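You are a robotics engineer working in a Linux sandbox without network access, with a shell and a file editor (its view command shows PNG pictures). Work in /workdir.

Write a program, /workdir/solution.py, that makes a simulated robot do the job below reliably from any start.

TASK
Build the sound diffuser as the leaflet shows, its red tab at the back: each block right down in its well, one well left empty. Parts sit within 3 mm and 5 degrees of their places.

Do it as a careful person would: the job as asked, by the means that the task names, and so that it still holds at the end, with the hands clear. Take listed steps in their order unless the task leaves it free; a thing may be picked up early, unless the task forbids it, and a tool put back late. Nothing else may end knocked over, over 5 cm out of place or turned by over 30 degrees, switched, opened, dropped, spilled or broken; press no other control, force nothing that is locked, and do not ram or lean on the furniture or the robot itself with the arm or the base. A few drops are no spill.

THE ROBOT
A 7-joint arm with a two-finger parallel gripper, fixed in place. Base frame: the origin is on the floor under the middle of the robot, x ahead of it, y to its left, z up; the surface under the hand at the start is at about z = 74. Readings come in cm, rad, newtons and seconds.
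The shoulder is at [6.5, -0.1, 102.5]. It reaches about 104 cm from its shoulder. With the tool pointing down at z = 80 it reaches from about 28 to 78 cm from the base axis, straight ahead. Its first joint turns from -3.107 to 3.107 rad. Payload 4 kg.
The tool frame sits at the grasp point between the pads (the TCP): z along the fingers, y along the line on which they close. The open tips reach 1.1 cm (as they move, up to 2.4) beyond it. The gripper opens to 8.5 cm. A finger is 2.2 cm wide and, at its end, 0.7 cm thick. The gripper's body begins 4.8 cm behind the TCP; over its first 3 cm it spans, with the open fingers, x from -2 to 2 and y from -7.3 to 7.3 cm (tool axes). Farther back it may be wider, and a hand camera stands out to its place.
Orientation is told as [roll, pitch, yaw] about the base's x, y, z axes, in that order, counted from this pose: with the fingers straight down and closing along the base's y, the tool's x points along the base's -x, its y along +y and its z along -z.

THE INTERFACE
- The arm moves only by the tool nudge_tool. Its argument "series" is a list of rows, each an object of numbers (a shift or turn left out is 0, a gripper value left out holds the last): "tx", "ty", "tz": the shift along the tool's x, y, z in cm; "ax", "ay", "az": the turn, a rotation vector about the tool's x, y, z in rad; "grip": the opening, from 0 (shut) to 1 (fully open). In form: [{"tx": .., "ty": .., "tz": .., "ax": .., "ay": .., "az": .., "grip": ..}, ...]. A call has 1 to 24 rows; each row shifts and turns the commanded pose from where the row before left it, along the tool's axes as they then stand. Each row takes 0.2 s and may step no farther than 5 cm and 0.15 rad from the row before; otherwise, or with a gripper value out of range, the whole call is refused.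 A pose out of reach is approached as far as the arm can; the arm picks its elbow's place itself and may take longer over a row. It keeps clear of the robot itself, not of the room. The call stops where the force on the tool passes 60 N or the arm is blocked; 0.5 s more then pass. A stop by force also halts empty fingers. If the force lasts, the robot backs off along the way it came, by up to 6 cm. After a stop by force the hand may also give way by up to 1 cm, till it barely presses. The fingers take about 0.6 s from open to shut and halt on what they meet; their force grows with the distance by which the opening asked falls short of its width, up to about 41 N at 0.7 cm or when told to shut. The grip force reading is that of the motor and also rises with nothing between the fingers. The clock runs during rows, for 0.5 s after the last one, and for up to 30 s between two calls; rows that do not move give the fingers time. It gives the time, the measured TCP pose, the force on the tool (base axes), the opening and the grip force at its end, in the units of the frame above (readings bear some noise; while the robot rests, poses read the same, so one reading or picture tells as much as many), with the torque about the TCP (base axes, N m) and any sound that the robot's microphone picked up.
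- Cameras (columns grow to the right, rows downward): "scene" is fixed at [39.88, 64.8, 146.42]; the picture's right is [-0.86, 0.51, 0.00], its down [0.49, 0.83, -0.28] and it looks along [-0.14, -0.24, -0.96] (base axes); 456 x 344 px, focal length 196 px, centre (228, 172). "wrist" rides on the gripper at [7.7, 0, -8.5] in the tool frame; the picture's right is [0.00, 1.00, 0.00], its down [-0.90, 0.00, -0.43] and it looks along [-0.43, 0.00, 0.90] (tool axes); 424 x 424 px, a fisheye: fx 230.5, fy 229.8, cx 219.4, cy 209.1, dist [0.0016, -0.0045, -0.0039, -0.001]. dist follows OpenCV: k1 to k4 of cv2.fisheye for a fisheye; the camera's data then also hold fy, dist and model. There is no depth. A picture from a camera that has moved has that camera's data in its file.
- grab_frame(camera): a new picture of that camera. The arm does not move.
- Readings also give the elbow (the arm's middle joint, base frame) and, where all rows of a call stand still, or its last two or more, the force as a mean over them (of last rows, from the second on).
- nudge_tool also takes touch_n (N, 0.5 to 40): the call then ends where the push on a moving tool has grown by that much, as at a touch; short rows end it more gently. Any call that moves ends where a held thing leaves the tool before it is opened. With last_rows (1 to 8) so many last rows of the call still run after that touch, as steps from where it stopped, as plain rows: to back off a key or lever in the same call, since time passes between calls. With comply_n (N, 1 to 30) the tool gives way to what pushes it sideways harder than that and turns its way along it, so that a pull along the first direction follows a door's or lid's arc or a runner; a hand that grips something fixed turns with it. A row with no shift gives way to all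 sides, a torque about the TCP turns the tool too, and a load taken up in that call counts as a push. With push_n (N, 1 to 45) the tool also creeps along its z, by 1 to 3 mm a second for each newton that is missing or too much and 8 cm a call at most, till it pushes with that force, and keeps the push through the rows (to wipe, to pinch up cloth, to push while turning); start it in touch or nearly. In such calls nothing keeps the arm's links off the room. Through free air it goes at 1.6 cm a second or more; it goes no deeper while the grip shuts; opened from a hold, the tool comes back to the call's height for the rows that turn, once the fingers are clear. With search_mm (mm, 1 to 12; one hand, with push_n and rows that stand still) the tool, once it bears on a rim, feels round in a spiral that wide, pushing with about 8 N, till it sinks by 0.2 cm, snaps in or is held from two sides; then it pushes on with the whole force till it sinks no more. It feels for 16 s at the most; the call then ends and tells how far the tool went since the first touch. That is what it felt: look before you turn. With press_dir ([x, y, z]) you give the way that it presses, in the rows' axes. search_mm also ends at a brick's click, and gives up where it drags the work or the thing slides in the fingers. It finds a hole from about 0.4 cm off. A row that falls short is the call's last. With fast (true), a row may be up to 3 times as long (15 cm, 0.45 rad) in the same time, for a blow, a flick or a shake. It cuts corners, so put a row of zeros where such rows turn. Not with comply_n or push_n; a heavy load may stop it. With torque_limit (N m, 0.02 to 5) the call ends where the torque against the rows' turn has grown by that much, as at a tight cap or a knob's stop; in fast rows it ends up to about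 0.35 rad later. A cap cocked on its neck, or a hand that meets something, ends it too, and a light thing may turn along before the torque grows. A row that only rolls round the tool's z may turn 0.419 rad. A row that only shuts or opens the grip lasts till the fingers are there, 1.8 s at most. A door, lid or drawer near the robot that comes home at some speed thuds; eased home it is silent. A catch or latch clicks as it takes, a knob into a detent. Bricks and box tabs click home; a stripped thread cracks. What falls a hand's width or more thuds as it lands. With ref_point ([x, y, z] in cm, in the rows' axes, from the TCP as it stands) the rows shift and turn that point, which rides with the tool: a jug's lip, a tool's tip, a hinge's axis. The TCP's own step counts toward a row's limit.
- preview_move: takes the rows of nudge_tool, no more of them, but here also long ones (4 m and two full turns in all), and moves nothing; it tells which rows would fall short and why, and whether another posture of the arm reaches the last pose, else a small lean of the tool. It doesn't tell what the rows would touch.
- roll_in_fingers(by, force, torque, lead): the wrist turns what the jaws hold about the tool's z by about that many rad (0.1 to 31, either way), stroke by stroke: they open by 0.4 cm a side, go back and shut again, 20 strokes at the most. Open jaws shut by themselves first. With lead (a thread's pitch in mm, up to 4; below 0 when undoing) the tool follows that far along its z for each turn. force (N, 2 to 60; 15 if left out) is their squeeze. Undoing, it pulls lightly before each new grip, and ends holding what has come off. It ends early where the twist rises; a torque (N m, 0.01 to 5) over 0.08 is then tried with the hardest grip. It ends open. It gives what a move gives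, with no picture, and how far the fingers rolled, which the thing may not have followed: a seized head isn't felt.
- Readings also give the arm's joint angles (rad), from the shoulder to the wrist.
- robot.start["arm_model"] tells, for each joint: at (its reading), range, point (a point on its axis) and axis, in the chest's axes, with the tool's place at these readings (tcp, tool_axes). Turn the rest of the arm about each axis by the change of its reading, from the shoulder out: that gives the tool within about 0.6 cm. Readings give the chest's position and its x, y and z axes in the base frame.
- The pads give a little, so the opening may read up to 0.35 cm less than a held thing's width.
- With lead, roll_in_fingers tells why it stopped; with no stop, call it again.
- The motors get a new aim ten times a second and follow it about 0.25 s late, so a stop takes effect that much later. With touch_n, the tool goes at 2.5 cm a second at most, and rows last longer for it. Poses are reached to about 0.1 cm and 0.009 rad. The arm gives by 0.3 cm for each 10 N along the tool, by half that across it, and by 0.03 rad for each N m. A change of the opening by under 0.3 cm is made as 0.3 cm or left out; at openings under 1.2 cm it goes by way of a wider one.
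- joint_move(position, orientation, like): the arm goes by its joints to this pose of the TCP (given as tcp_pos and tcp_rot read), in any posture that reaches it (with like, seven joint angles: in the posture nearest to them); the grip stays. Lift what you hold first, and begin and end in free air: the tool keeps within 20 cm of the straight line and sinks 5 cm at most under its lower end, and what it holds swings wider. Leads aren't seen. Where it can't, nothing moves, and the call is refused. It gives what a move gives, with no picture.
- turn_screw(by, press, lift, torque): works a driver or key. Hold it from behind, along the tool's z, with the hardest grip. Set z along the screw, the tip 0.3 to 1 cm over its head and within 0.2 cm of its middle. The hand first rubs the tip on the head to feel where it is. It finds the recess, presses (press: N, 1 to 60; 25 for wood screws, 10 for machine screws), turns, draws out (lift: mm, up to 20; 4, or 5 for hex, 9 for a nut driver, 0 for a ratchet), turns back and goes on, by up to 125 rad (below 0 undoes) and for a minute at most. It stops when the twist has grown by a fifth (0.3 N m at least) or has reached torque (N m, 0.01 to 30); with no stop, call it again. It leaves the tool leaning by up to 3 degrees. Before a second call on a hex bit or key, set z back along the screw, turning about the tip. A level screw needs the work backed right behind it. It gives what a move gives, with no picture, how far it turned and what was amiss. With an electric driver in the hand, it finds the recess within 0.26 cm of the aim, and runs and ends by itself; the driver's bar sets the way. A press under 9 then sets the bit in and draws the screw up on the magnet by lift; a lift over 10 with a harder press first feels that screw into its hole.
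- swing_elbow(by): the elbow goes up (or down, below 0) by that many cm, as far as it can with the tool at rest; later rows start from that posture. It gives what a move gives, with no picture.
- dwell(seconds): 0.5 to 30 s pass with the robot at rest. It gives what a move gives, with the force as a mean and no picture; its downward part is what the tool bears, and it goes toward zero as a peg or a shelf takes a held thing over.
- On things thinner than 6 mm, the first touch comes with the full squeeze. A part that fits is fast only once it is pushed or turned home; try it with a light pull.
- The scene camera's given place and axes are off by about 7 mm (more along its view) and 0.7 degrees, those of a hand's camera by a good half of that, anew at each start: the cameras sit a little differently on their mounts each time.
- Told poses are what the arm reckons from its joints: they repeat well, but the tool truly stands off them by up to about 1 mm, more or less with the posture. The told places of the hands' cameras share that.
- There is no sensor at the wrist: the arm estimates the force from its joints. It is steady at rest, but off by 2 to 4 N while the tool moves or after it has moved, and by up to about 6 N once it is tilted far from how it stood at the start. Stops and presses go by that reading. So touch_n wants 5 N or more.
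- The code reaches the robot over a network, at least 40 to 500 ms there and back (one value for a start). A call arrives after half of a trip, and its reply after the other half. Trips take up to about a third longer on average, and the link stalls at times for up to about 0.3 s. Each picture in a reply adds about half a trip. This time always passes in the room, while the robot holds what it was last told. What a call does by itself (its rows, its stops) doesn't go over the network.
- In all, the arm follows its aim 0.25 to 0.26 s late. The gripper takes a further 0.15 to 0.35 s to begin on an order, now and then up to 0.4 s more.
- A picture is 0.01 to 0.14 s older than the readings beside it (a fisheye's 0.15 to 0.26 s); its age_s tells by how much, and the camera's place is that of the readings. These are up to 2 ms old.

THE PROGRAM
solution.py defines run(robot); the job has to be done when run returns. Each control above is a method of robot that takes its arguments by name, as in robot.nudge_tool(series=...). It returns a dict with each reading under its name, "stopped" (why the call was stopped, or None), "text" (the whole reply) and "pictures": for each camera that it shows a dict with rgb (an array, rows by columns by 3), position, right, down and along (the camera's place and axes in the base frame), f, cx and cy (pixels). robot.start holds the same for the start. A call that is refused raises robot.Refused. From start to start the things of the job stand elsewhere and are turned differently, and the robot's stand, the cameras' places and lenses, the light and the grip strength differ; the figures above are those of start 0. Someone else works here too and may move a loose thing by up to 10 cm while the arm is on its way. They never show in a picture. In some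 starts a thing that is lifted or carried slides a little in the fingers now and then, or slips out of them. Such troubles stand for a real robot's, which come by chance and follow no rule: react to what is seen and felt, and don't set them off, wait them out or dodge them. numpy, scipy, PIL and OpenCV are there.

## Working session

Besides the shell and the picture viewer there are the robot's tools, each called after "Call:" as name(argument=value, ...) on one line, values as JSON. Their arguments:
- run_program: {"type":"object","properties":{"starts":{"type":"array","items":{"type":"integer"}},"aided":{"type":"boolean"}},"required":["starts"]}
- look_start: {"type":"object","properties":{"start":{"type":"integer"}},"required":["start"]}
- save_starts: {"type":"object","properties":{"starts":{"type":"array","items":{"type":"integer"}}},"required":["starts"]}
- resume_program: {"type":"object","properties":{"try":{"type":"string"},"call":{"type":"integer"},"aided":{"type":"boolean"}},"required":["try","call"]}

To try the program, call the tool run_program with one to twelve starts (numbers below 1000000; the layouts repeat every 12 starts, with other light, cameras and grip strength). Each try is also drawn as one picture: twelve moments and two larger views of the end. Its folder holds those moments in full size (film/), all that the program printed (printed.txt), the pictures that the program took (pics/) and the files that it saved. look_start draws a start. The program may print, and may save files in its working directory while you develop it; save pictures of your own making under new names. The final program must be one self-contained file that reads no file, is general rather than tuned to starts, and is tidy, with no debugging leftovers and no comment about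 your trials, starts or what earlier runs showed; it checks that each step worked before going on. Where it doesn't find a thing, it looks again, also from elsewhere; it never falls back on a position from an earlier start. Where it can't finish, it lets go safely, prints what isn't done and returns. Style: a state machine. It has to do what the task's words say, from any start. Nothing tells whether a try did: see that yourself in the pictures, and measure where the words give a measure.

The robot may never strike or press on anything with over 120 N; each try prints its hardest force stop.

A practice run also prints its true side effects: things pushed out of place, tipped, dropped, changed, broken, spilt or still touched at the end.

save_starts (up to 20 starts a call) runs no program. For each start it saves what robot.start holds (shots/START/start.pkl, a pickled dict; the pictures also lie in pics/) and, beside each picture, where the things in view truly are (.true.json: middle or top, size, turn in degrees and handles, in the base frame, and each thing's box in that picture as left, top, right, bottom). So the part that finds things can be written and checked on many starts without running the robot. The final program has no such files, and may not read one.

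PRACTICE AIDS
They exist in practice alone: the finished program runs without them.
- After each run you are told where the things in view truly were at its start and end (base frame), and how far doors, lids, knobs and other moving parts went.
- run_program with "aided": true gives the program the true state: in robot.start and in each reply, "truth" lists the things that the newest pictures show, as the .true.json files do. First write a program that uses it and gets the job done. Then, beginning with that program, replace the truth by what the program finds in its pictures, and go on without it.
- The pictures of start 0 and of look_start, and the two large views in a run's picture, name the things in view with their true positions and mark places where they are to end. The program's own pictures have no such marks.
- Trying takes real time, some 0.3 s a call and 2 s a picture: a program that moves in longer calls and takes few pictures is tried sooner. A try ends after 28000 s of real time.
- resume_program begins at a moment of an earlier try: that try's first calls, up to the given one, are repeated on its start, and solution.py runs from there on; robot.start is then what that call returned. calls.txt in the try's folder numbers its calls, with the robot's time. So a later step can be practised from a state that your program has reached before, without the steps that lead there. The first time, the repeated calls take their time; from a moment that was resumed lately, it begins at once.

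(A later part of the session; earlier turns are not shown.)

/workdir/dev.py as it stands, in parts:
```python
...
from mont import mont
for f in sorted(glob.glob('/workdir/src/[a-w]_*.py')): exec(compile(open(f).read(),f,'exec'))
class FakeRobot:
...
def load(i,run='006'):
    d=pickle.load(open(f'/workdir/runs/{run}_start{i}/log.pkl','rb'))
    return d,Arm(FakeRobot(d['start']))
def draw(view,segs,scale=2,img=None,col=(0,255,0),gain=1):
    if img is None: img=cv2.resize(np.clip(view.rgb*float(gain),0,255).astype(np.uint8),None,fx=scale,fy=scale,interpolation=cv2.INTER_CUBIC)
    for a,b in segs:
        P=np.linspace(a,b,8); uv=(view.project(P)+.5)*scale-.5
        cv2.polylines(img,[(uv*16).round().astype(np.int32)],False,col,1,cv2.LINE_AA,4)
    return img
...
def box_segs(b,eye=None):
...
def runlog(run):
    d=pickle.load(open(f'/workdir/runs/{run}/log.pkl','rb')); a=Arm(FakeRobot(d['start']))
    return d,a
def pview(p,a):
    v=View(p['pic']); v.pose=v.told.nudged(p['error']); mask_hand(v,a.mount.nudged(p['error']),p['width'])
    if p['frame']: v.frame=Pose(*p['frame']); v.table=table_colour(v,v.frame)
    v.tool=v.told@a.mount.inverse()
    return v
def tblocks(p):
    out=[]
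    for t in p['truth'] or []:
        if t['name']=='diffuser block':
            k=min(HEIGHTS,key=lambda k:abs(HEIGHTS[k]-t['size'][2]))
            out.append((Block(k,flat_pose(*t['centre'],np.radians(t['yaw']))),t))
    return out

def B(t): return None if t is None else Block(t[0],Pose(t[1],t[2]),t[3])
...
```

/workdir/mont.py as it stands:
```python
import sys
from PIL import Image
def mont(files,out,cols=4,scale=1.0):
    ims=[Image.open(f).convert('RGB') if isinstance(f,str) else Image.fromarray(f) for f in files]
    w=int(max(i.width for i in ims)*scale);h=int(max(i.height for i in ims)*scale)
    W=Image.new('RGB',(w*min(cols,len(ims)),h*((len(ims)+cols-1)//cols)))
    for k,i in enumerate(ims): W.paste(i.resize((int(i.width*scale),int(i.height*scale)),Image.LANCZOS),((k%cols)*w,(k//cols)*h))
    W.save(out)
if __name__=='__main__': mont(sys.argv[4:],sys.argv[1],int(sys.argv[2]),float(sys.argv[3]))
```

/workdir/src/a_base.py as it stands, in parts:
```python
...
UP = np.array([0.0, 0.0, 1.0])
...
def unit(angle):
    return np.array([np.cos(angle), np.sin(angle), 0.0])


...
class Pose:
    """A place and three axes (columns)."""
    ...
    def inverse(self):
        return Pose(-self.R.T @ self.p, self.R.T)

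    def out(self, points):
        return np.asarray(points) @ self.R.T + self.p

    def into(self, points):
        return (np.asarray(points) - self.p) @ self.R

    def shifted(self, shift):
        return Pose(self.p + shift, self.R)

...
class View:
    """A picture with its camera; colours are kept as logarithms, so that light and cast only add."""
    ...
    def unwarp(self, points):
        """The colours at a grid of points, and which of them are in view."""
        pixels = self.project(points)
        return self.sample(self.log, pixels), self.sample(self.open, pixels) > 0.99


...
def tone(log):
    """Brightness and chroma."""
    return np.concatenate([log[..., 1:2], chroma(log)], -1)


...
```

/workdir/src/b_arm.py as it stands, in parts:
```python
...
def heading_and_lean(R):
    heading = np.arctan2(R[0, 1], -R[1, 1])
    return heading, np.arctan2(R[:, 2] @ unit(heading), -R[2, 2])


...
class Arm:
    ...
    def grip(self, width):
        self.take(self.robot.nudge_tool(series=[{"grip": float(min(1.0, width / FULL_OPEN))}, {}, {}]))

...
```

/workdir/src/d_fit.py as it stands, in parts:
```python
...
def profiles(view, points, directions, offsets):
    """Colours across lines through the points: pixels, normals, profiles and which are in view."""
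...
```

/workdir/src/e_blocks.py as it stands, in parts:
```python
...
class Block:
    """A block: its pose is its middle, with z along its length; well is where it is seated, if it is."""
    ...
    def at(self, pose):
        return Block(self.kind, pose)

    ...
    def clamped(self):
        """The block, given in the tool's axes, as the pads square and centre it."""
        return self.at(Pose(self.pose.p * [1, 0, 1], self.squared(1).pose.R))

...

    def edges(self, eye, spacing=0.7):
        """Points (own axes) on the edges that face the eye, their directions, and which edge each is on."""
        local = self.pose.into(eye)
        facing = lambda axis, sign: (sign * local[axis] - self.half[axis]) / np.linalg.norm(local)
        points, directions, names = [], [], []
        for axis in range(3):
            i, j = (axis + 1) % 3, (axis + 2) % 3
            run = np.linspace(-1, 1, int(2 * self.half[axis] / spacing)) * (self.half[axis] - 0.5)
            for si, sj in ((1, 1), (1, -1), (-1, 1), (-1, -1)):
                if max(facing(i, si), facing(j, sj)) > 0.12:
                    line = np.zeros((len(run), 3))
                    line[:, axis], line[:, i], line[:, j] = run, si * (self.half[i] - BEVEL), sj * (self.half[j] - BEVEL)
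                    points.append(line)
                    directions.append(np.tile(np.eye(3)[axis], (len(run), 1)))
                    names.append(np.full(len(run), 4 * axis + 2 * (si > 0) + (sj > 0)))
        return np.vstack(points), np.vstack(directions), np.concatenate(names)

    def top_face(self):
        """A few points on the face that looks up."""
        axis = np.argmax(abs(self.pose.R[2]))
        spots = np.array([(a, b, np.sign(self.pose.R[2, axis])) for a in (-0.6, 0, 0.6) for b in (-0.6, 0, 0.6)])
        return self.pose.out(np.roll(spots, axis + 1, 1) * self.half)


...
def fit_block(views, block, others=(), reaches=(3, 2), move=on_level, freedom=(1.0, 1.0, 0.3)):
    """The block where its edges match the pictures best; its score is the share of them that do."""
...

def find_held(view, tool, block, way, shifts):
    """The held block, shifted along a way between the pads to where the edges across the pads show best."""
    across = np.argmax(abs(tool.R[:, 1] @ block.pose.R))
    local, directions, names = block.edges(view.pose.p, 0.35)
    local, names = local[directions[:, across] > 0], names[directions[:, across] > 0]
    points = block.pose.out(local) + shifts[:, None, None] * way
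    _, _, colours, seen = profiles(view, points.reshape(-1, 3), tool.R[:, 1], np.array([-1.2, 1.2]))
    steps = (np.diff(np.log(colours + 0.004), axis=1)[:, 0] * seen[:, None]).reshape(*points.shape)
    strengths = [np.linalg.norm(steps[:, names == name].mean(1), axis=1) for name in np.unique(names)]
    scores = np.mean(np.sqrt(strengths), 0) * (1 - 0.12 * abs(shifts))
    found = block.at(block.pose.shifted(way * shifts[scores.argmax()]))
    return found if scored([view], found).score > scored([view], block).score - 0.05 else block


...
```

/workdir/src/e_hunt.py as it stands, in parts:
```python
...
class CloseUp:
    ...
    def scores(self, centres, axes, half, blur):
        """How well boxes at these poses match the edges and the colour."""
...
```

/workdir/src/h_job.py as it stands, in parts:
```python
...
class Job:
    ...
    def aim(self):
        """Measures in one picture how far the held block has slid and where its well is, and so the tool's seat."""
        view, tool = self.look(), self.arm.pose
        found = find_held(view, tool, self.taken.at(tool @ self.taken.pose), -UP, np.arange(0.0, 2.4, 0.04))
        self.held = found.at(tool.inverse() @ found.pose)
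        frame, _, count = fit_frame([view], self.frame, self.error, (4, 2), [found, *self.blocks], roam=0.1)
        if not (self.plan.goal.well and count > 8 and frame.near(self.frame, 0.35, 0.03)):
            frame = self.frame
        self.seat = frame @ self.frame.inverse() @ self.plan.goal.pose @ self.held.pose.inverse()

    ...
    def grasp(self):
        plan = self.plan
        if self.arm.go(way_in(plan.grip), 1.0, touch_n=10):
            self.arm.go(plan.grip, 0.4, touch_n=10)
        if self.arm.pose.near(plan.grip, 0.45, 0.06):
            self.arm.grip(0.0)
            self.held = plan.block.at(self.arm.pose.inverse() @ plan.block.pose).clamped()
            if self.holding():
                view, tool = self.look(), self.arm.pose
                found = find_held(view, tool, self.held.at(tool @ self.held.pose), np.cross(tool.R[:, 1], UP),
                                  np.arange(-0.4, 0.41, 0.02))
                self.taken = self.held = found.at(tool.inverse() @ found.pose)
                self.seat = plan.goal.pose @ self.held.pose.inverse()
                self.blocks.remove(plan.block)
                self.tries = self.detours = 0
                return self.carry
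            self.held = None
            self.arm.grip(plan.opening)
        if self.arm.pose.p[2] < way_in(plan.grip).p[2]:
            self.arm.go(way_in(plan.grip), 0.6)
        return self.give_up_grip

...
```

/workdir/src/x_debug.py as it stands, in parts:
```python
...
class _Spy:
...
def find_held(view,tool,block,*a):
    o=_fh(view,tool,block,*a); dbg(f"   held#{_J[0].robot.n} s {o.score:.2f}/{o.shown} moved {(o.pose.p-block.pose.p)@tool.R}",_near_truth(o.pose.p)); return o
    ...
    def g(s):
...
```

```bash
cd /workdir && grep -l 'held#53 s 0.48' runs/01*/dbg.txt; f=$(grep -l 'held#53 s 0.48' runs/01*/dbg.txt); awk '/grasp #4/,/take_stock/' $f | grep -v frame | cut -c1-150 | head -42;  f=$(grep -l 'held#929 s 0.08' runs/01*/dbg.txt); echo $f; awk '/choose #9[01]/,/align #93/' $f | cut -c1-170 | head -24
```

```text
runs/015_start0/dbg.txt
grasp #40 cpu 20 real 87
    #41 nudge n=10 t=85.2 p=[35.56, 39.71, 81.55] F=[0.4, 0.2, 0.8] w=6.05 
    #42 nudge n=11 t=88.3 p=[35.79, 39.63, 77.99] F=[-0.8, -0.1, 0.1] w=6.05 
    #43 nudge n=3 t=90.3 p=[35.76, 39.65, 78.05] F=[0.8, 0.3, 0.6] w=3.8 
   held#44 s 0.87/19 moved [-0.02  0.   -0.  ] truth-est [-0.    0.04 -0.01] tilt 1
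carry #44 cpu 20 real 94
    #45 nudge n=11 t=94.0 p=[44.57, 49.58, 82.04] F=[-1.2, 0.5, -0.4] w=3.8 
align #45 cpu 20 real 97
   held#46 s 0.67/23 moved [ 0.   -0.    0.92] truth-est [-0.11  0.04 -0.17] tilt 1
    #47 nudge n=3 t=96.0 p=[44.45, 49.77, 82.05] F=[-0.4, 0.6, 0.4] w=3.8 
    #48 nudge n=16 t=99.7 p=[44.48, 49.76, 80.07] F=[0.0, -0.6, 0.6] w=3.8 stopped in row 14: TOUCH
seat_block #48 cpu 20 real 102
    #49 nudge n=21 t=102.6 p=[44.51, 49.81, 80.06] F=[-0.8, 0.8, 0.1] w=3.8 stopped in row 10: TOUCH
   held#50 s 0.42/14 moved [-0.   -0.    0.32] truth-est [-0.04 -0.01 -0.78] tilt 1
    #51 nudge n=3 t=120.5 p=[44.62, 49.76, 79.96] F=[0.0, 1.1, 4.8] w=3.8  the tool went since the first touch: [0.09, -0.05, -0.1]
    #52 nudge n=6 t=122.5 p=[44.62, 49.74, 79.96] F=[0.0, 0.8, 4.0] w=3.8 
   held#53 s 0.48/14 moved [-0.    0.    0.32] truth-est [-0.05 -0.02 -0.69] tilt 0
    #54 nudge n=3 t=124.3 p=[44.66, 49.52, 81.6] F=[0.2, 0.1, 0.8] w=3.8 
    above seat [ 0.09 -0.2   2.33]
align #54 cpu 20 real 132
   held#55 s 0.73/23 moved [0.   0.   0.92] truth-est [-0.11 -0.04 -0.06] tilt 0
    #56 nudge n=3 t=126.2 p=[44.44, 49.65, 82.1] F=[0.1, -0.3, -0.5] w=3.8 
    #57 nudge n=17 t=130.2 p=[44.42, 49.6, 79.96] F=[-1.2, -1.1, 0.0] w=3.8 stopped in row 15: TOUCH
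seat_block #57 cpu 21 real 141
    #58 nudge n=21 t=132.7 p=[44.47, 49.65, 79.98] F=[-0.8, 0.4, 0.5] w=3.8 stopped in row 9: TOUCH
   held#59 s 0.48/14 moved [-0.    0.    0.32] truth-est [-0.02  0.04 -0.71] tilt 0
    #60 nudge n=3 t=150.6 p=[44.78, 49.7, 79.88] F=[-1.0, 2.1, 5.4] w=3.8  the tool went since the first touch: [0.3, 0.04, -0.09]
    #61 nudge n=6 t=152.6 p=[44.77, 49.7, 79.89] F=[-1.3, 2.1, 5.4] w=3.8 
   held#62 s 0.52/14 moved [-0.   0.   0.2] truth-est [-0.13 -0.   -0.73] tilt 0
    #63 nudge n=3 t=154.4 p=[44.73, 49.41, 81.67] F=[-0.7, -0.3, -0.2] w=3.8 
    above seat [ 0.05 -0.26  2.52]
align #63 cpu 21 real 168
   held#64 s 0.75/23 moved [-0.    0.    0.68] truth-est [-0.12  0.   -0.26] tilt 0
    #65 nudge n=3 t=156.3 p=[44.56, 49.68, 81.83] F=[0.1, 0.2, 0.2] w=3.8 
    #66 nudge n=17 t=160.1 p=[44.51, 49.65, 79.86] F=[0.3, 0.2, 0.7] w=3.8 stopped in row 15: TOUCH
seat_block #66 cpu 21 real 173
    #67 nudge n=21 t=162.6 p=[44.61, 49.73, 79.87] F=[-0.6, -0.1, 1.1] w=3.8 stopped in row 8: TOUCH
   held#68 s 0.43/14 moved [-0.   -0.    0.16] truth-est [-0.05 -0.01 -0.75] tilt 0
    #69 nudge n=3 t=180.4 p=[44.79, 49.68, 79.77] F=[-0.5, 3.4, 4.1] w=3.8  the tool went since the first touch: [0.19, -0.02, -0.07]
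    #70 nudge n=6 t=182.4 p=[44.78, 49.68, 79.77] F=[-0.6, 3.2, 4.2] w=3.8 
   held#71 s 0.58/14 moved [-0.    0.    0.12] truth-est [-0.16 -0.01 -0.72] tilt 0
    #72 nudge n=3 t=184.3 p=[44.82, 49.43, 81.63] F=[0.3, -0.1, 0.0] w=3.8 
runs/015_start7/dbg.txt
choose #919 cpu 196 real 1503
   plan 3.1 brown [ 0.49 25.02  5.3 ] tilt 0.0 s 0.76/55 -> (2, 0) leans [20. 20.] swivel [ 0.9 -0.4] open 6.0
approach #920 cpu 196 real 1504
    #921 nudge n=3 t=1939.0 p=[27.74, 43.95, 101.22] F=[-1.1, -0.6, 1.4] w=6.0 
    #922 nudge n=22 t=1944.4 p=[19.92, 70.84, 89.03] F=[-0.1, 0.3, 1.6] w=6.0 
   refit#923 brown [ 0.5  25.05  5.3 ] tilt 0.0 s 0.85/20 moved [-0.02  0.03  0.  ] truth-est [-0.02  0.2   0.02] tilt 0
grasp #923 cpu 196 real 1508
    #924 nudge n=4 t=1946.9 p=[19.92, 70.86, 87.61] F=[-0.9, 0.9, 0.6] w=6.0 
    #925 nudge n=11 t=1950.1 p=[19.89, 70.87, 84.06] F=[-0.7, 0.5, -0.5] w=6.0 
    #926 nudge n=3 t=1952.3 p=[19.96, 70.88, 84.15] F=[-1.7, 1.3, 2.2] w=3.8 
   held#927 s 0.78/39 moved [0. 0. 0.] truth-est [-0.07  0.18  0.06] tilt 0
carry #927 cpu 196 real 1512
    #928 nudge n=16 t=1957.2 p=[30.48, 55.86, 95.05] F=[-0.6, -0.1, 1.0] w=3.8 
align #928 cpu 196 real 1516
   held#929 s 0.08/43 moved [-0.27 -0.    0.75] truth-est [ 0.65  0.71 -1.05] tilt 1
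   frame [-0.05 -0.09 -0.  ] 0.02 n=9
    #930 nudge n=3 t=1959.4 p=[30.44, 55.75, 95.05] F=[-0.4, -1.9, -0.6] w=3.8 
    #931 nudge n=20 t=1962.5 p=[30.43, 55.75, 92.72] F=[0.3, 1.3, 3.7] w=3.8 stopped in row 11: TOUCH
seat_block #931 cpu 196 real 1520
    #932 nudge n=21 t=1965.6 p=[30.44, 55.79, 92.72] F=[0.1, 0.2, 2.6] w=3.8 stopped in row 11: TOUCH
   held#933 s 0.11/39 moved [-0.03  0.    0.08] truth-est [ 0.62  0.63 -1.77] tilt 1
   frame [-0.07 -0.09 -0.  ] -0.08 n=9
    #934 nudge n=3 t=1984.1 p=[30.61, 55.25, 92.47] F=[-2.5, 3.0, 7.5] w=3.8  the tool went since the first touch: [0.19, -0.51, -0.24]
    #935 nudge n=6 t=1986.2 p=[30.61, 55.24, 92.47] F=[-2.5, 2.8, 7.5] w=3.8 
```

```bash
cd /workdir && cat > t28.py <<'EOF'
from dev import *
np.set_printoptions(suppress=True,precision=2,linewidth=200)
for run in sorted(sum((glob.glob(f'runs/{a}*') for a in sys.argv[1:]),[])):
    run=run[5:]; d,a=runlog(run); P=d['pics']
    for p,q in zip(P,P[1:]):
        if p['state']=='grasp' and q['state']=='align' and q['width']>3:
            o=[]
            for x in(p,q):
                tool=View(x['pic']).told@a.mount.inverse(); h=tool@B(p['held']).pose
                T=[t for t in x['truth'] if t['name']=='diffuser block']; t=min(T,key=lambda t:np.linalg.norm(np.array(t['centre'])-h.p))
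                o.append((tool,tool.into(t['centre']),t['tilt']))
            s=o[1][1]-o[0][1]
            if np.linalg.norm(s)>.25:
                print(run,q['call'],p['held'][0],'tool',s,'|%.2f| angle from tool z %.0f'%(np.linalg.norm(s),np.degrees(np.arctan2(-s[0],s[2]))),'leans',np.degrees([heading_and_lean(x[0].R)[1] for x in o]).round(),'tilts',o[0][2],o[1][2])
EOF
python3 t28.py 014 015
```

```text
014_start6 304 teal tool [0.01 0.   0.49] |0.49| angle from tool z -1 leans [-0.  0.] tilts 0 0
015_start0 46 cream tool [-0.07 -0.07  1.08] |1.09| angle from tool z 4 leans [ 0. -0.] tilts 1 1
015_start0 606 teal tool [ 1.05 -0.01  1.15] |1.56| angle from tool z -42 leans [-24.  25.] tilts 51 13
015_start11 587 orange tool [ 4.68 -3.08  2.39] |6.09| angle from tool z -63 leans [0. 0.] tilts 90 90Traceback (most recent call last):
  File "/workdir/t28.py", line 10, in <module>
    T=[t for t in x['truth'] if t['name']=='diffuser block']; t=min(T,key=lambda t:np.linalg.norm(np.array(t['centre'])-h.p))
                                                                ~~~^^^^^^^^^^^^^^^^^^^^^^^^^^^^^^^^^^^^^^^^^^^^^^^^^^^^^^^^^^
ValueError: min() iterable argument is empty
```

```bash
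cd /workdir && sed -i "s/if t\['name'\]=='diffuser block'\]; t=min/if t['name']=='diffuser block'] or [dict(centre=h.p*0,tilt=-1)]; t=min/" t28.py && python3 t28.py 013 014 015 | grep -v 'tilts.*-1'
```

```text
Traceback (most recent call last):
  File "/workdir/t28.py", line 4, in <module>
    run=run[5:]; d,a=runlog(run); P=d['pics']
                     ~~~~~~^^^^^
  File "/workdir/dev.py", line 46, in runlog
    d=pickle.load(open(f'/workdir/runs/{run}/log.pkl','rb')); a=Arm(FakeRobot(d['start']))
                  ~~~~^^^^^^^^^^^^^^^^^^^^^^^^^^^^^^^^^^^^^
FileNotFoundError: [Errno 2] No such file or directory: '/workdir/runs/013_start1/log.pkl'
```

```bash
cd /workdir && python3 t28.py 014 015 | grep -v 'tilts.*-1'
```

```text
014_start6 304 teal tool [0.01 0.   0.49] |0.49| angle from tool z -1 leans [-0.  0.] tilts 0 0
015_start0 46 cream tool [-0.07 -0.07  1.08] |1.09| angle from tool z 4 leans [ 0. -0.] tilts 1 1
015_start0 606 teal tool [ 1.05 -0.01  1.15] |1.56| angle from tool z -42 leans [-24.  25.] tilts 51 13
015_start11 587 orange tool [ 4.68 -3.08  2.39] |6.09| angle from tool z -63 leans [0. 0.] tilts 90 90
015_start7 862 teal tool [0.07 0.06 0.28] |0.30| angle from tool z -13 leans [ 30. -60.] tilts 90 3
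015_start7 929 brown tool [ 0.09 -0.1   2.06] |2.07| angle from tool z -3 leans [20. 20.] tilts 0 1
015_start9 726 orange tool [-1.38 -1.68  2.74] |3.50| angle from tool z 27 leans [0. 0.] tilts 90 90
015_start9 920 orange tool [ 4.27 -1.35  2.97] |5.37| angle from tool z -55 leans [0. 0.] tilts 90 90
```

```bash
cd /workdir && cat t23.py | head -30; python3 -c "
import pickle
d=pickle.load(open('runs/008_start1/log.pkl','rb')); print(d.keys()); p=d['pics'][20]; print(p.keys(),p['state'])"
```

```text
from dev import *
np.set_printoptions(suppress=True,precision=2,linewidth=200)
for run in sys.argv[1:]:
    d,a=runlog(run); E=[];held=None
    for p in d['pics']:
        if p['state'] not in('grasp','align') or p['held'] is None or abs(p['width']-3.8)>.3: continue
        v=pview(p,a); first=p['state']=='grasp'
        if first: held=Block(p['held'][0],Pose(*p['held'][1:3])).clamped()
        prior=held.at(v.tool@held.pose)
        if first: f=find_held(v,v.tool,prior,np.cross(v.tool.R[:,1],UP),np.arange(-.4,.41,.02))
        else: f=find_held(v,v.tool,prior,-UP,np.arange(-.2,2.4,.04))
        b,t=min(tblocks(p),key=lambda bt:np.linalg.norm(bt[0].pose.p-f.pose.p))
        e=(b.pose.p-f.pose.p-[0,0,.07])@v.tool.R; e0=(b.pose.p-prior.pose.p-[0,0,.07])@v.tool.R
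        E.append([*e,*e0,f.score])
        if abs(e).max()>.27 or f.score<.3 or abs(e0).max()>.3: print('  ',p['call'],p['state'],f.kind,'prior',e0,'err',e,t['tilt'],'s %.2f'%f.score)
        if first: held=f.at(v.tool.inverse()@f.pose)
    E=np.array(E); print(run,len(E),np.median(E,0),np.median(abs(E-np.median(E,0)),0)*1.5)
dict_keys(['start', 'pics'])
dict_keys(['call', 'pic', 'truth', 'width', 'state', 'held', 'blocks', 'frame', 'error', 'well', 'seated']) release
```

```bash
cd /workdir && sed -i "s/h=tool@B(p\['held'\]).pose/h=tool@Pose(*p['held'][1:3])/; s/and q\['width'\]>3:/and q['width']>3 and p['held'] is not None:/; s/>.25:/>.2:/" t28.py && python3 t28.py 008 007 2>&1 | grep -v 'tilts.*-1' | head -40
```

```text
Traceback (most recent call last):
  File "/workdir/t28.py", line 4, in <module>
    run=run[5:]; d,a=runlog(run); P=d['pics']
                     ~~~~~~^^^^^
  File "/workdir/dev.py", line 46, in runlog
    d=pickle.load(open(f'/workdir/runs/{run}/log.pkl','rb')); a=Arm(FakeRobot(d['start']))
                  ~~~~^^^^^^^^^^^^^^^^^^^^^^^^^^^^^^^^^^^^^
FileNotFoundError: [Errno 2] No such file or directory: '/workdir/runs/008_start3/log.pkl'
```

```bash
cd /workdir && python3 t28.py 008_start[01456] 007 2>&1 | grep -v 'tilts.*-1' | head -40; python3 -c "
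import pickle
d=pickle.load(open('runs/008_start1/log.pkl','rb')); print([(p['state'],p['held'] is not None) for p in d['pics'][16:30]])"
```

```text
008_start4 74 cream tool [-0.02  0.04  0.41] |0.42| angle from tool z 3 leans [5. 5.] tilts 0 1
008_start4 209 teal tool [-0.12  0.02  0.68] |0.69| angle from tool z 10 leans [10. 10.] tilts 0 1
008_start4 260 brown tool [ 0.01 -0.04  0.36] |0.36| angle from tool z -1 leans [20. 20.] tilts 0 0
008_start5 247 teal tool [-0.1   0.02  0.29] |0.31| angle from tool z 19 leans [10. 10.] tilts 2 1
008_start6 102 cream tool [-0.01  0.06  0.24] |0.24| angle from tool z 4 leans [5. 5.] tilts 0 0
008_start6 136 orange tool [-0.08  0.04  0.23] |0.24| angle from tool z 19 leans [5. 5.] tilts 0 1
008_start6 203 teal tool [-0.14 -0.    0.44] |0.46| angle from tool z 18 leans [15. 15.] tilts 0 0
008_start6 220 teal tool [0.01 0.05 0.25] |0.25| angle from tool z -3 leans [5. 5.] tilts 1 0
008_start6 237 brown tool [-0.06 -0.05  0.72] |0.72| angle from tool z 5 leans [5. 5.] tilts 1 0
[('grasp', True), ('align', True), ('align', True), ('align', True), ('release', False), ('approach', False), ('grasp', True), ('align', True), ('align', True), ('align', True), ('release', False), ('approach', False), ('grasp', True), ('align', True)]
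```

```bash
cd /workdir && cat > t29.py <<'EOF'
from dev import *
np.set_printoptions(suppress=True,precision=2,linewidth=200)
ims=[]
for run,call in (('008_start4',209),('008_start4',260),('008_start5',247),('008_start6',203),('008_start6',237),('015_start7',929),('015_start0',46),('015_start7',862)):
    d,a=runlog(run); P=d['pics']; k=[p['call'] for p in P].index(call); o=[]
    for x in P[k-1:k+1]:
        v=pview(x,a); h=Block(P[k-1]['held'][0],v.tool@Pose(*P[k-1]['held'][1:3]))
        b,t=min(tblocks(x),key=lambda bt:np.linalg.norm(bt[0].pose.p-h.pose.p)); h.pose.p=b.pose.p
        mv=lambda pose,n:Pose(pose.p+v.tool.R@[n[0],n[1],n[2]],pose.R)
        f=fit_block([v],h,(),(4,3,2,2),mv,(1,.05,1)); o.append((v.tool.into(f.pose.p),f.score,f.shown,v.tool.into(b.pose.p)))
        ims.append(draw(v,box_segs(f,v.pose.p),2)[400:760,260:620])
    print(run,call,'lean %.0f'%np.degrees(heading_and_lean(v.tool.R)[1]),'image slide',o[1][0]-o[0][0],'truth',o[1][3]-o[0][3],[(round(q[1],2),q[2]) for q in o])
mont(ims[:12],'v/a.png',4,.75)
EOF
python3 t29.py
```

```text
008_start4 209 lean 10 image slide [-0.09 -0.02  0.71] truth [-0.12  0.02  0.68] [(np.float64(0.95), 33), (np.float64(0.74), 37)]
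008_start4 260 lean 20 image slide [ 0.16 -0.04  0.06] truth [ 0.01 -0.04  0.36] [(np.float64(0.64), 10), (np.float64(0.66), 10)]
008_start5 247 lean 10 image slide [-0.1   0.09  0.29] truth [-0.1   0.02  0.29] [(np.float64(0.73), 34), (np.float64(0.92), 34)]
008_start6 203 lean 15 image slide [ 0.04 -0.03  0.06] truth [-0.14 -0.    0.44] [(np.float64(0.9), 34), (np.float64(0.77), 35)]
008_start6 237 lean 5 image slide [-0.06 -0.03  0.71] truth [-0.06 -0.05  0.72] [(np.float64(0.96), 39), (np.float64(0.9), 42)]
015_start7 929 lean 20 image slide [0.25 0.07 1.84] truth [ 0.09 -0.1   2.06] [(np.float64(0.85), 39), (np.float64(0.78), 12)]
015_start0 46 lean -0 image slide [ 0.04 -0.06  0.88] truth [-0.07 -0.07  1.08] [(np.float64(0.96), 19), (np.float64(0.76), 22)]
015_start7 862 lean -60 image slide [-0.08 -0.05  0.26] truth [0.07 0.06 0.28] [(np.float64(0.68), 22), (np.float64(0.8), 22)]
```

View /workdir/v/a.png

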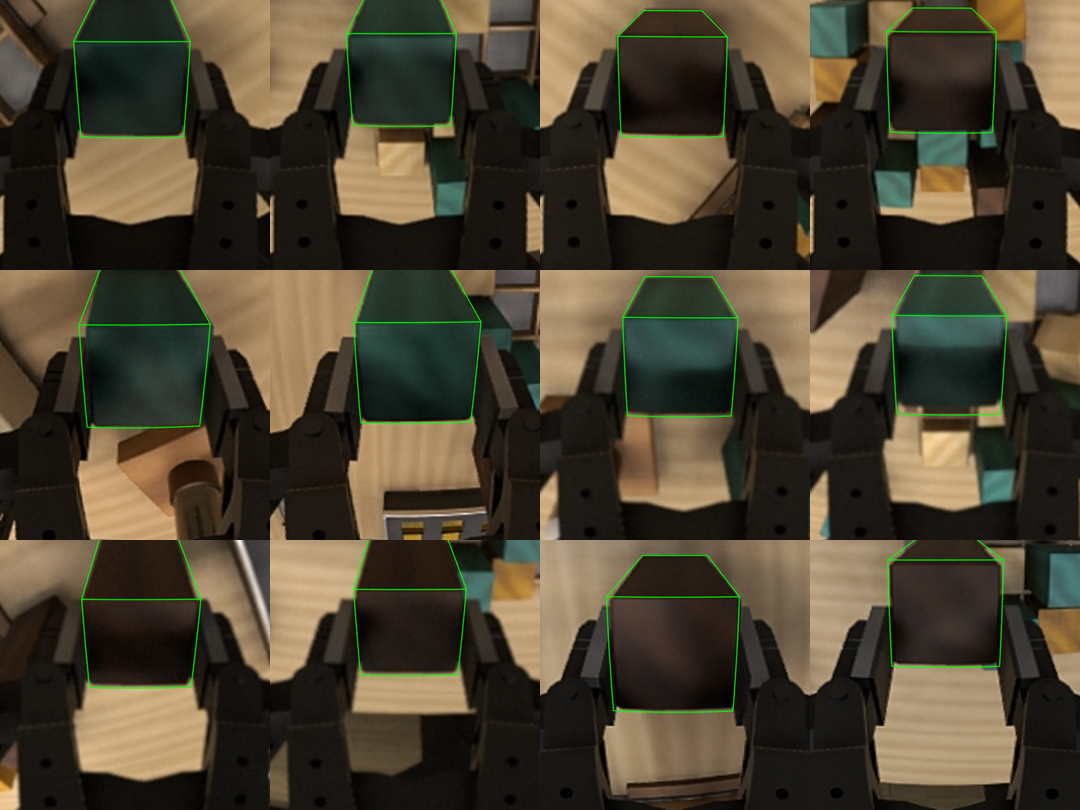

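```bash
cd /workdir && cat > ed.py <<'EOF'
def sub(f,a,b):
    f='/workdir/src/'+f+'.py'; s=open(f).read(); assert s.count(a)==1,(f,a,s.count(a)); open(f,'w').write(s.replace(a,b))
EOF
python3 - <<'EOF'
from ed import sub
sub('e_blocks','''def find_held(view, tool, block, way, shifts):
    """The held block, shifted along a way between the pads to where the edges across the pads show best."""
''','''def find_held(view, tool, block, ways, amounts):
    """The held block, shifted along one of the ways between the pads to where the edges across the pads show best."""
    shifts = np.vstack([np.outer(amounts, way) for way in ways])
''')
sub('e_blocks',"shifts[:, None, None] * way","shifts[:, None]")
sub('e_blocks',"(1 - 0.12 * abs(shifts))","(1 - 0.12 * np.linalg.norm(shifts, axis=1))")
sub('e_blocks',"block.pose.shifted(way * shifts[scores.argmax()])","block.pose.shifted(shifts[scores.argmax()])")
sub('h_job','''        found = find_held(view, tool, self.taken.at(tool @ self.taken.pose), -UP, np.arange(0.0, 2.4, 0.04))
        self.held = found.at(tool.inverse() @ found.pose)
''','''        ways = -UP, tool.R[:, 2], -tool.R @ self.plan.grip.R[2]     # down, along the fingers, and down as it was taken
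        found = find_held(view, tool, self.taken.at(tool @ self.taken.pose), ways, np.arange(0.0, 2.6, 0.04))
        self.held = found.at(tool.inverse() @ found.pose)
''')
sub('h_job',"np.cross(tool.R[:, 1], UP),\n","[np.cross(tool.R[:, 1], UP)],\n")
EOF
cat > t30.py <<'EOF'
from dev import *
np.set_printoptions(suppress=True,precision=2,linewidth=200)
E={0:[],1:[]}
for run in sorted(sum((glob.glob(f'runs/{a}*') for a in sys.argv[1:]),[])):
    run=run[5:]; d,a=runlog(run); taken=None; P=d['pics']
    for k,p in enumerate(P):
        if p['state'] not in('grasp','align') or p['held'] is None or abs(p['width']-3.8)>.3: continue
        v=pview(p,a)
        if p['state']=='grasp':
            h=Block(p['held'][0],Pose(*p['held'][1:3])).clamped(); f=find_held(v,v.tool,h.at(v.tool@h.pose),[np.cross(v.tool.R[:,1],UP)],np.arange(-.4,.41,.02))
            taken=f.at(v.tool.inverse()@f.pose); g=v.tool; continue
        prior=taken.at(v.tool@taken.pose); T=tblocks(p)
        if not T: continue
        b,t=min(T,key=lambda bt:np.linalg.norm(bt[0].pose.p-prior.pose.p)); e0=b.pose.p-prior.pose.p; es=[]
        if np.linalg.norm(e0)>3: continue
        for m,ways in enumerate(([-UP],[-UP,v.tool.R[:,2],-v.tool.R@g.R[2]])):
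            f=find_held(v,v.tool,prior,ways,np.arange(0,2.6,.04)); e=b.pose.p-f.pose.p; es.append([e@unit(heading_and_lean(v.tool.R)[0]),e[2],f.score]); E[m].append(es[-1])
        if abs(np.array(es)[:,:2]).max()>.3: print(run,p['call'],f.kind,'lean %.0f'%np.degrees(heading_and_lean(v.tool.R)[1]),'slide %.2f'%e0[2],np.array(es).ravel(),f.shown)
for m in E: print(len(E[m]),np.percentile(abs(np.array(E[m])[:,:2]),[50,90,97],axis=0).T)
EOF
python3 t30.py 008_start[01456] 014 015
```

```text
008_start4 77 cream lean 5 slide -0.43 [-0.   -0.31  0.76 -0.01 -0.35  0.8 ] 19
008_start4 79 cream lean 5 slide -0.45 [ 0.01 -0.33  0.69 -0.   -0.33  0.75] 19
008_start4 178 teal lean 5 slide 1.44 [-0.02  1.44  0.14 -0.17  3.19  0.19] 37
008_start4 180 teal lean 5 slide 2.50 [-0.72  2.62  0.11 -0.73  2.58  0.11] 33
008_start6 203 teal lean 15 slide -0.53 [-0.04  0.03  0.77 -0.07 -0.42  0.77] 37
014_start6 464 brown lean 25 slide -0.04 [-0.08  0.16  0.31 -0.67  1.22  0.45] 12
015_start0 606 teal lean 25 slide -0.54 [1.45 1.9  0.3  0.91 0.62 0.27] 12
015_start0 609 teal lean 25 slide -0.54 [1.43 1.94 0.29 0.67 0.14 0.26] 11
015_start0 669 teal lean -10 slide 0.03 [-0.06  1.11  0.57 -0.06  1.11  0.57] 31
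015_start11 240 teal lean 35 slide 0.04 [ 0.02  0.36  0.37 -0.05  0.14  0.58] 10
015_start7 434 orange lean 40 slide 0.36 [0.1  0.36 0.57 0.1  0.36 0.57] 12
015_start7 437 orange lean 40 slide 0.35 [0.12 0.35 0.57 0.12 0.35 0.57] 12
015_start7 628 teal lean 5 slide 0.23 [0.23 0.31 0.66 0.23 0.31 0.66] 22
015_start7 929 brown lean 20 slide -1.85 [ 0.96 -1.05  0.08  0.24  0.18  0.51] 12
015_start7 938 brown lean 20 slide -1.73 [ 1.34 -1.25  0.08  0.6   0.34  0.24] 12
015_start7 947 brown lean 20 slide -1.66 [ 1.21 -1.66  0.09  0.5   0.34  0.27] 12
015_start7 957 brown lean 20 slide -1.60 [ 1.31 -1.44  0.12  0.61  0.36  0.37] 12
015_start7 960 brown lean 20 slide -1.59 [ 1.31 -0.91  0.08  0.61  0.37  0.37] 12
015_start9 1248 brown lean 25 slide 0.02 [-0.08  0.02  0.3  -0.71  1.36  0.35] 12
401 [[0.06 0.15 0.2 ]
 [0.06 0.16 0.35]]
401 [[0.05 0.15 0.23]
 [0.05 0.16 0.34]]
```

```bash
cd /workdir && cat > t31.py <<'EOF'
from dev import *
ims=[]
for run,call in (('014_start6',464),('015_start9',1248),('015_start0',669),('015_start7',929)):
    d,a=runlog(run); P=d['pics']; k=[p['call'] for p in P].index(call); x=P[k]; v=pview(x,a); h=B(x['held']); h=h.at(v.tool@h.pose)
    f=find_held(v,v.tool,h,[-UP,v.tool.R[:,2]],np.arange(0,2.6,.04))
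    ims.append(draw(v,[],3,gain=1.5)[500:1140,400:920]); ims.append(draw(v,box_segs(f,v.pose.p),3,draw(v,box_segs(h,v.pose.p),3,gain=1.5),(255,0,0))[500:1140,400:920])
mont(ims[::2]+ims[1::2],'v/a.png',4,.6)
EOF
python3 t31.py
```

```text
(no output)
```

View /workdir/v/a.png

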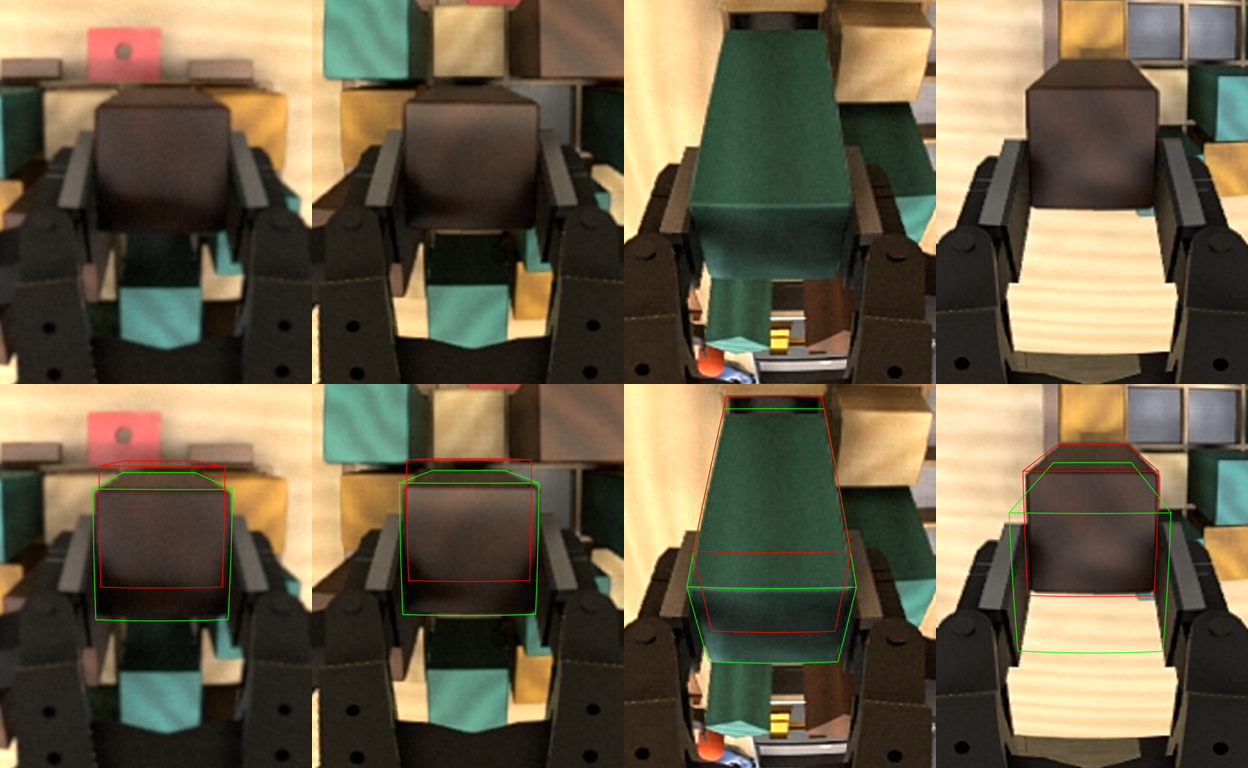

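```bash
cd /workdir && python3 - <<'EOF'
from ed import sub
sub('e_blocks','''    def top_face(self):
        """A few points on the face that looks up."""
        axis = np.argmax(abs(self.pose.R[2]))
        spots = np.array([(a, b, np.sign(self.pose.R[2, axis])) for a in (-0.6, 0, 0.6) for b in (-0.6, 0, 0.6)])
        return self.pose.out(np.roll(spots, axis + 1, 1) * self.half)
''','''    def face(self, outward, inset=0.8, count=3):
        """A grid of points on the face that looks most nearly this way."""
        along = outward @ self.pose.R
        axis = np.argmax(abs(along))
        grid = np.roll([(a, b, 0) for a, b in product(np.linspace(-1, 1, count), repeat=2)], axis + 1, 1)
        return self.pose.out(grid * (self.half - inset) + np.eye(3)[axis] * self.half * np.sign(along))
''')
sub('e_blocks',"block.top_face(), []","block.face(UP), []")
sub('e_blocks','''    scores = np.mean(np.sqrt(strengths), 0) * (1 - 0.12 * np.linalg.norm(shifts, axis=1))
''','''    scores = np.mean(np.sqrt(strengths), 0) * (1 - 0.12 * np.linalg.norm(shifts, axis=1))
    for outward in (*block.pose.R.T, *-block.pose.R.T):
        face = block.face(outward, 0.2, 9)
        sight = view.pose.p - face.mean(0)
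        facing = outward @ sight / np.linalg.norm(sight)
        if facing > 0.2:
            scores *= np.exp(-KK * facing * patchiness(view, face + shifts[:, None]))
''')
sub('e_blocks','''def find_held(''','''import os; KK=float(os.environ.get('KK',6)); SC=eval(os.environ.get('SC','[.6,.15,.15]'))
def patchiness(view, faces):
    """For each set of points, the share of them whose colour is unlike the others'."""
    colours, seen = view.unwarp(faces)
    looks = tone(colours)
    return np.mean(seen & (np.linalg.norm((looks - np.median(looks, 1, keepdims=True)) / SC, axis=2) > 1), 1)


def find_held(''')
EOF
grep -n top_face src/*.py; sed -i 's/for m,ways in enumerate((\[-UP\],\(.*\))):/for m,ways in enumerate((\1,)):/; s/E={0:\[\],1:\[\]}/E={0:[]}/' t30.py; export OMP_NUM_THREADS=1; (KK=6 python3 t30.py 008_start[01456] 014 015 > v/o1.txt & KK=12 python3 t30.py 008_start[01456] 014 015 > v/o2.txt; wait); cat v/o1.txt v/o2.txt | grep -v 'start7 9[345]\|start7 960\|start4 1[78]\|start0 60'
```

```text
008_start1 216 brown lean 5 slide 0.10 [0.07 0.38 0.68] 41
008_start1 221 brown lean 5 slide 0.12 [0.09 0.32 0.72] 41
008_start1 253 brown lean 5 slide 0.12 [0.06 0.32 0.62] 41
008_start4 280 brown lean 21 slide 0.00 [-0.85  2.14  0.36] 14
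008_start4 282 brown lean 20 slide -0.06 [-0.94  2.3   0.37] 14
008_start6 206 teal lean 15 slide -0.56 [-0.06 -0.56  0.52] 34
008_start6 208 teal lean 15 slide -0.61 [-0.01 -0.61  0.51] 34
008_start6 242 brown lean 5 slide -0.72 [-0.14 -0.72  0.45] 41
014_start4 383 brown lean 20 slide 0.00 [-0.71  2.3   0.38] 12
014_start6 464 brown lean 25 slide -0.04 [-0.72  1.33  0.39] 12
015_start11 1413 brown lean 20 slide -0.02 [-0.76  2.04  0.41] 12
015_start7 434 orange lean 40 slide 0.36 [0.1  0.36 0.57] 12
015_start7 437 orange lean 40 slide 0.35 [0.12 0.35 0.57] 12
015_start7 797 teal lean -55 slide -0.11 [ 0.33 -0.11  0.52] 18
015_start7 865 teal lean -60 slide -0.09 [ 0.5  -0.09  0.37] 22
015_start9 1248 brown lean 25 slide 0.02 [-0.74  1.46  0.3 ] 14
401 [[0.05 0.16 0.5 ]
 [0.06 0.19 0.38]]
008_start1 168 teal lean 5 slide 0.13 [0.11 0.33 0.76] 33
008_start1 205 teal lean 0 slide 0.05 [0.02 0.53 0.62] 33
008_start1 216 brown lean 5 slide 0.10 [0.07 0.38 0.68] 41
008_start1 221 brown lean 5 slide 0.12 [0.09 0.32 0.72] 41
008_start4 280 brown lean 21 slide 0.00 [-0.85  2.14  0.36] 14
008_start4 282 brown lean 20 slide -0.06 [-0.94  2.3   0.37] 14
008_start6 203 teal lean 15 slide -0.53 [-0.02 -0.53  0.62] 34
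008_start6 206 teal lean 15 slide -0.56 [-0.06 -0.56  0.52] 34
008_start6 208 teal lean 15 slide -0.61 [-0.01 -0.61  0.51] 34
008_start6 240 brown lean 5 slide -0.76 [-0.13 -0.76  0.5 ] 41
008_start6 242 brown lean 5 slide -0.72 [-0.14 -0.72  0.45] 41
014_start4 380 brown lean 20 slide -0.06 [-0.68  2.19  0.47] 12
014_start4 383 brown lean 20 slide 0.00 [-0.71  2.3   0.38] 12
014_start6 464 brown lean 25 slide -0.04 [-0.72  1.33  0.39] 12
015_start11 1413 brown lean 20 slide -0.02 [-0.76  2.04  0.41] 12
015_start7 434 orange lean 40 slide 0.36 [0.1  0.36 0.57] 12
015_start7 437 orange lean 40 slide 0.35 [0.12 0.35 0.57] 12
015_start7 628 teal lean 5 slide 0.23 [0.21 0.31 0.57] 22
015_start7 797 teal lean -55 slide -0.11 [ 0.33 -0.11  0.52] 18
015_start7 865 teal lean -60 slide -0.09 [ 0.5  -0.09  0.37] 22
401 [[0.05 0.16 0.5 ]
 [0.05 0.22 0.56]]
```

```bash
cd /workdir && python3 - <<'EOF'
import re
f='src/e_blocks.py'; s=open(f).read()
a=s.index("import os; KK"); b=s.index("def find_held(")
s=s[:a]+s[b:]
a=s.index("    for outward in (*block.pose.R.T"); b=s.index("    found = block.at(block.pose.shifted(shifts")
s=s[:a]+s[b:]
s=s.replace("def edges(self, eye, spacing=0.7):","def edges(self, eye, spacing=0.7, grazing=0.12):").replace("facing(j, sj)) > 0.12:","facing(j, sj)) > grazing:")
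s=s.replace("block.edges(view.pose.p, 0.35)","block.edges(view.pose.p, 0.35, 0.02)")
open(f,'w').write(s)
EOF
cat > t32.py <<'EOF'
from dev import *
D=[]
for run in sorted(sum((glob.glob(f'runs/{a}*') for a in sys.argv[1:]),[])):
    run=run[5:]; d,a=runlog(run); taken=None; P=d['pics']
    for k,p in enumerate(P):
        if p['state'] not in('grasp','align','seat_block') or p['held'] is None or abs(p['width']-3.8)>.3: continue
        v=pview(p,a)
        if p['state']=='grasp':
            h=Block(p['held'][0],Pose(*p['held'][1:3])).clamped(); f=find_held(v,v.tool,h.at(v.tool@h.pose),[np.cross(v.tool.R[:,1],UP)],np.arange(-.4,.41,.02))
            taken=f.at(v.tool.inverse()@f.pose); g=v.tool; continue
        block=taken.at(v.tool@taken.pose); T=tblocks(p); tool=v.tool
        if not T: continue
        b,t=min(T,key=lambda bt:np.linalg.norm(bt[0].pose.p-block.pose.p)); e0=b.pose.p-block.pose.p
        if np.linalg.norm(e0)>3 or e0[2]>.6 or 5<t['tilt']%90<85: continue
        shifts=np.vstack([np.outer(np.arange(0,2.6,.04),w) for w in [-UP,v.tool.R[:,2],-v.tool.R@g.R[2]]])
        across = np.argmax(abs(tool.R[:, 1] @ block.pose.R))
        local, directions, names = block.edges(v.pose.p, 0.35,.02)
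        local, names = local[directions[:, across] > 0], names[directions[:, across] > 0]
        points = block.pose.out(local) + shifts[:, None]
        _, _, colours, seen = profiles(v, points.reshape(-1, 3), tool.R[:, 1], np.array([-3.6,-1.2, 1.2,3.6]))
        D.append(dict(tag=(run,p['call'],p['state'][0],block.kind,round(np.degrees(heading_and_lean(v.tool.R)[1]))),e0=e0,shifts=shifts,names=names,col=np.float32(colours).reshape(*points.shape[:2],4,3),seen=seen.reshape(points.shape[:2]),u=unit(heading_and_lean(v.tool.R)[0])))
pickle.dump(D,open('v/held.pkl','wb')); print(len(D))
EOF
python3 t32.py 008_start[01456] 014 015; cat > t33.py <<'EOF'
import pickle,numpy as np
np.set_printoptions(suppress=True,precision=2,linewidth=200)
D=pickle.load(open('v/held.pkl','rb'))
def run(agg,sharp,pen,mode,show=False):
    E=[]
    for d in D:
        L=np.log(d['col']+.004); st=L[:,:,2]-L[:,:,1]
        if sharp: st=st-sharp*(L[:,:,3]-L[:,:,0]-st)/2
        st=st*d['seen'][...,None]; N=d['names']
        if mode==0: S=np.array([np.linalg.norm(st[:,N==n].mean(1),axis=1) for n in np.unique(N)])
        elif mode==1: S=np.array([np.linalg.norm(np.median(st[:,N==n],1),axis=1) for n in np.unique(N)])
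        else: S=np.array([np.median(np.linalg.norm(st[:,N==n],axis=2),1) for n in np.unique(N)])
        sc=np.sqrt(S).mean(0) if agg==0 else np.exp(.5*np.log(S+agg).mean(0))
        r=np.linalg.norm(d['shifts'],axis=1); k=(sc*(1-pen*r)).argmax(); e=d['e0']-d['shifts'][k]; e=np.array([e@d['u'],e[2]]); E.append(e)
        if show and (abs(e[0])>.3 or abs(e[1])>.4): print('  ',d['tag'],'slide %.2f'%d['e0'][2],e)
    E=abs(np.array(E)); return ((E[:,0]>.3)|(E[:,1]>.4)).sum(),((E[:,0]>.5)|(E[:,1]>.8)).sum(),np.percentile(E,90,axis=0)
if __name__=='__main__':
  for agg in(0,.03,.1):
    for sharp in(0,1):
        for mode in(0,1,2): print(agg,sharp,mode,*[run(agg,sharp,pen,mode) for pen in(.12,.2)])
EOF
python3 t33.py | sed 's/np.int64//g; s/array//g'
```

```text
429
0 0 0 ((19), (9), ([0.15, 0.18])) ((14), (4), ([0.15, 0.17]))
0 0 1 ((16), (6), ([0.15, 0.17])) ((14), (4), ([0.15, 0.17]))
0 0 2 ((17), (7), ([0.15, 0.17])) ((13), (4), ([0.15, 0.16]))
0 1 0 ((12), (4), ([0.15, 0.18])) ((12), (4), ([0.15, 0.18]))
0 1 1 ((12), (4), ([0.15, 0.18])) ((12), (4), ([0.15, 0.18]))
0 1 2 ((11), (4), ([0.15, 0.18])) ((11), (4), ([0.15, 0.18]))
0.03 0 0 ((12), (5), ([0.15, 0.15])) ((12), (4), ([0.15, 0.15]))
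0.03 0 1 ((11), (4), ([0.15, 0.16])) ((10), (4), ([0.15, 0.16]))
0.03 0 2 ((12), (5), ([0.15, 0.16])) ((11), (4), ([0.15, 0.16]))
0.03 1 0 ((9), (4), ([0.15, 0.18])) ((11), (4), ([0.15, 0.19]))
0.03 1 1 ((10), (3), ([0.15, 0.18])) ((12), (4), ([0.15, 0.18]))
0.03 1 2 ((11), (4), ([0.15, 0.18])) ((11), (4), ([0.15, 0.18]))
0.1 0 0 ((13), (4), ([0.15, 0.15])) ((12), (4), ([0.15, 0.15]))
0.1 0 1 ((12), (4), ([0.15, 0.16])) ((12), (4), ([0.15, 0.16]))
0.1 0 2 ((13), (4), ([0.15, 0.16])) ((11), (4), ([0.15, 0.16]))
0.1 1 0 ((12), (5), ([0.15, 0.19])) ((12), (5), ([0.15, 0.19]))
0.1 1 1 ((12), (4), ([0.15, 0.18])) ((12), (4), ([0.15, 0.19]))
0.1 1 2 ((11), (4), ([0.15, 0.18])) ((11), (4), ([0.15, 0.18]))
```

```bash
cd /workdir && python3 -c "
from t33 import *
run(.03,1,.12,0,True); print(); run(.03,0,.2,1,True)"
```

```text
   ('008_start1', 185, 'a', 'teal', 0) slide 0.14 [0.   0.42]
   ('015_start0', 50, 's', 'cream', 0) slide -1.10 [-0.04 -0.78]
   ('015_start0', 62, 's', 'cream', 1) slide -0.93 [-0.1  -0.69]
   ('015_start0', 71, 's', 'cream', 1) slide -0.84 [-0.12 -0.76]
   ('015_start7', 437, 'a', 'orange', 40) slide 0.35 [0.12 0.59]
   ('015_start7', 938, 'a', 'brown', 20) slide -1.73 [0.6  0.34]
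   ('015_start7', 942, 's', 'brown', 20) slide -1.68 [0.53 0.39]
   ('015_start7', 947, 'a', 'brown', 20) slide -1.66 [0.51 0.3 ]
   ('015_start7', 951, 's', 'brown', 20) slide -1.62 [0.53 0.37]

   ('014_start4', 387, 's', 'brown', 21) slide 0.07 [-0.28  0.48]
   ('015_start0', 50, 's', 'cream', 0) slide -1.10 [-0.04 -0.74]
   ('015_start0', 59, 's', 'cream', 0) slide -1.03 [ 0.01 -0.71]
   ('015_start0', 62, 's', 'cream', 1) slide -0.93 [-0.1  -0.69]
   ('015_start0', 68, 's', 'cream', 0) slide -0.91 [-0.04 -0.67]
   ('015_start0', 71, 's', 'cream', 1) slide -0.84 [-0.12 -0.76]
   ('015_start7', 938, 'a', 'brown', 20) slide -1.73 [0.6  0.34]
   ('015_start7', 942, 's', 'brown', 20) slide -1.68 [0.53 0.39]
   ('015_start7', 947, 'a', 'brown', 20) slide -1.66 [0.51 0.3 ]
   ('015_start7', 951, 's', 'brown', 20) slide -1.62 [0.53 0.37]
```

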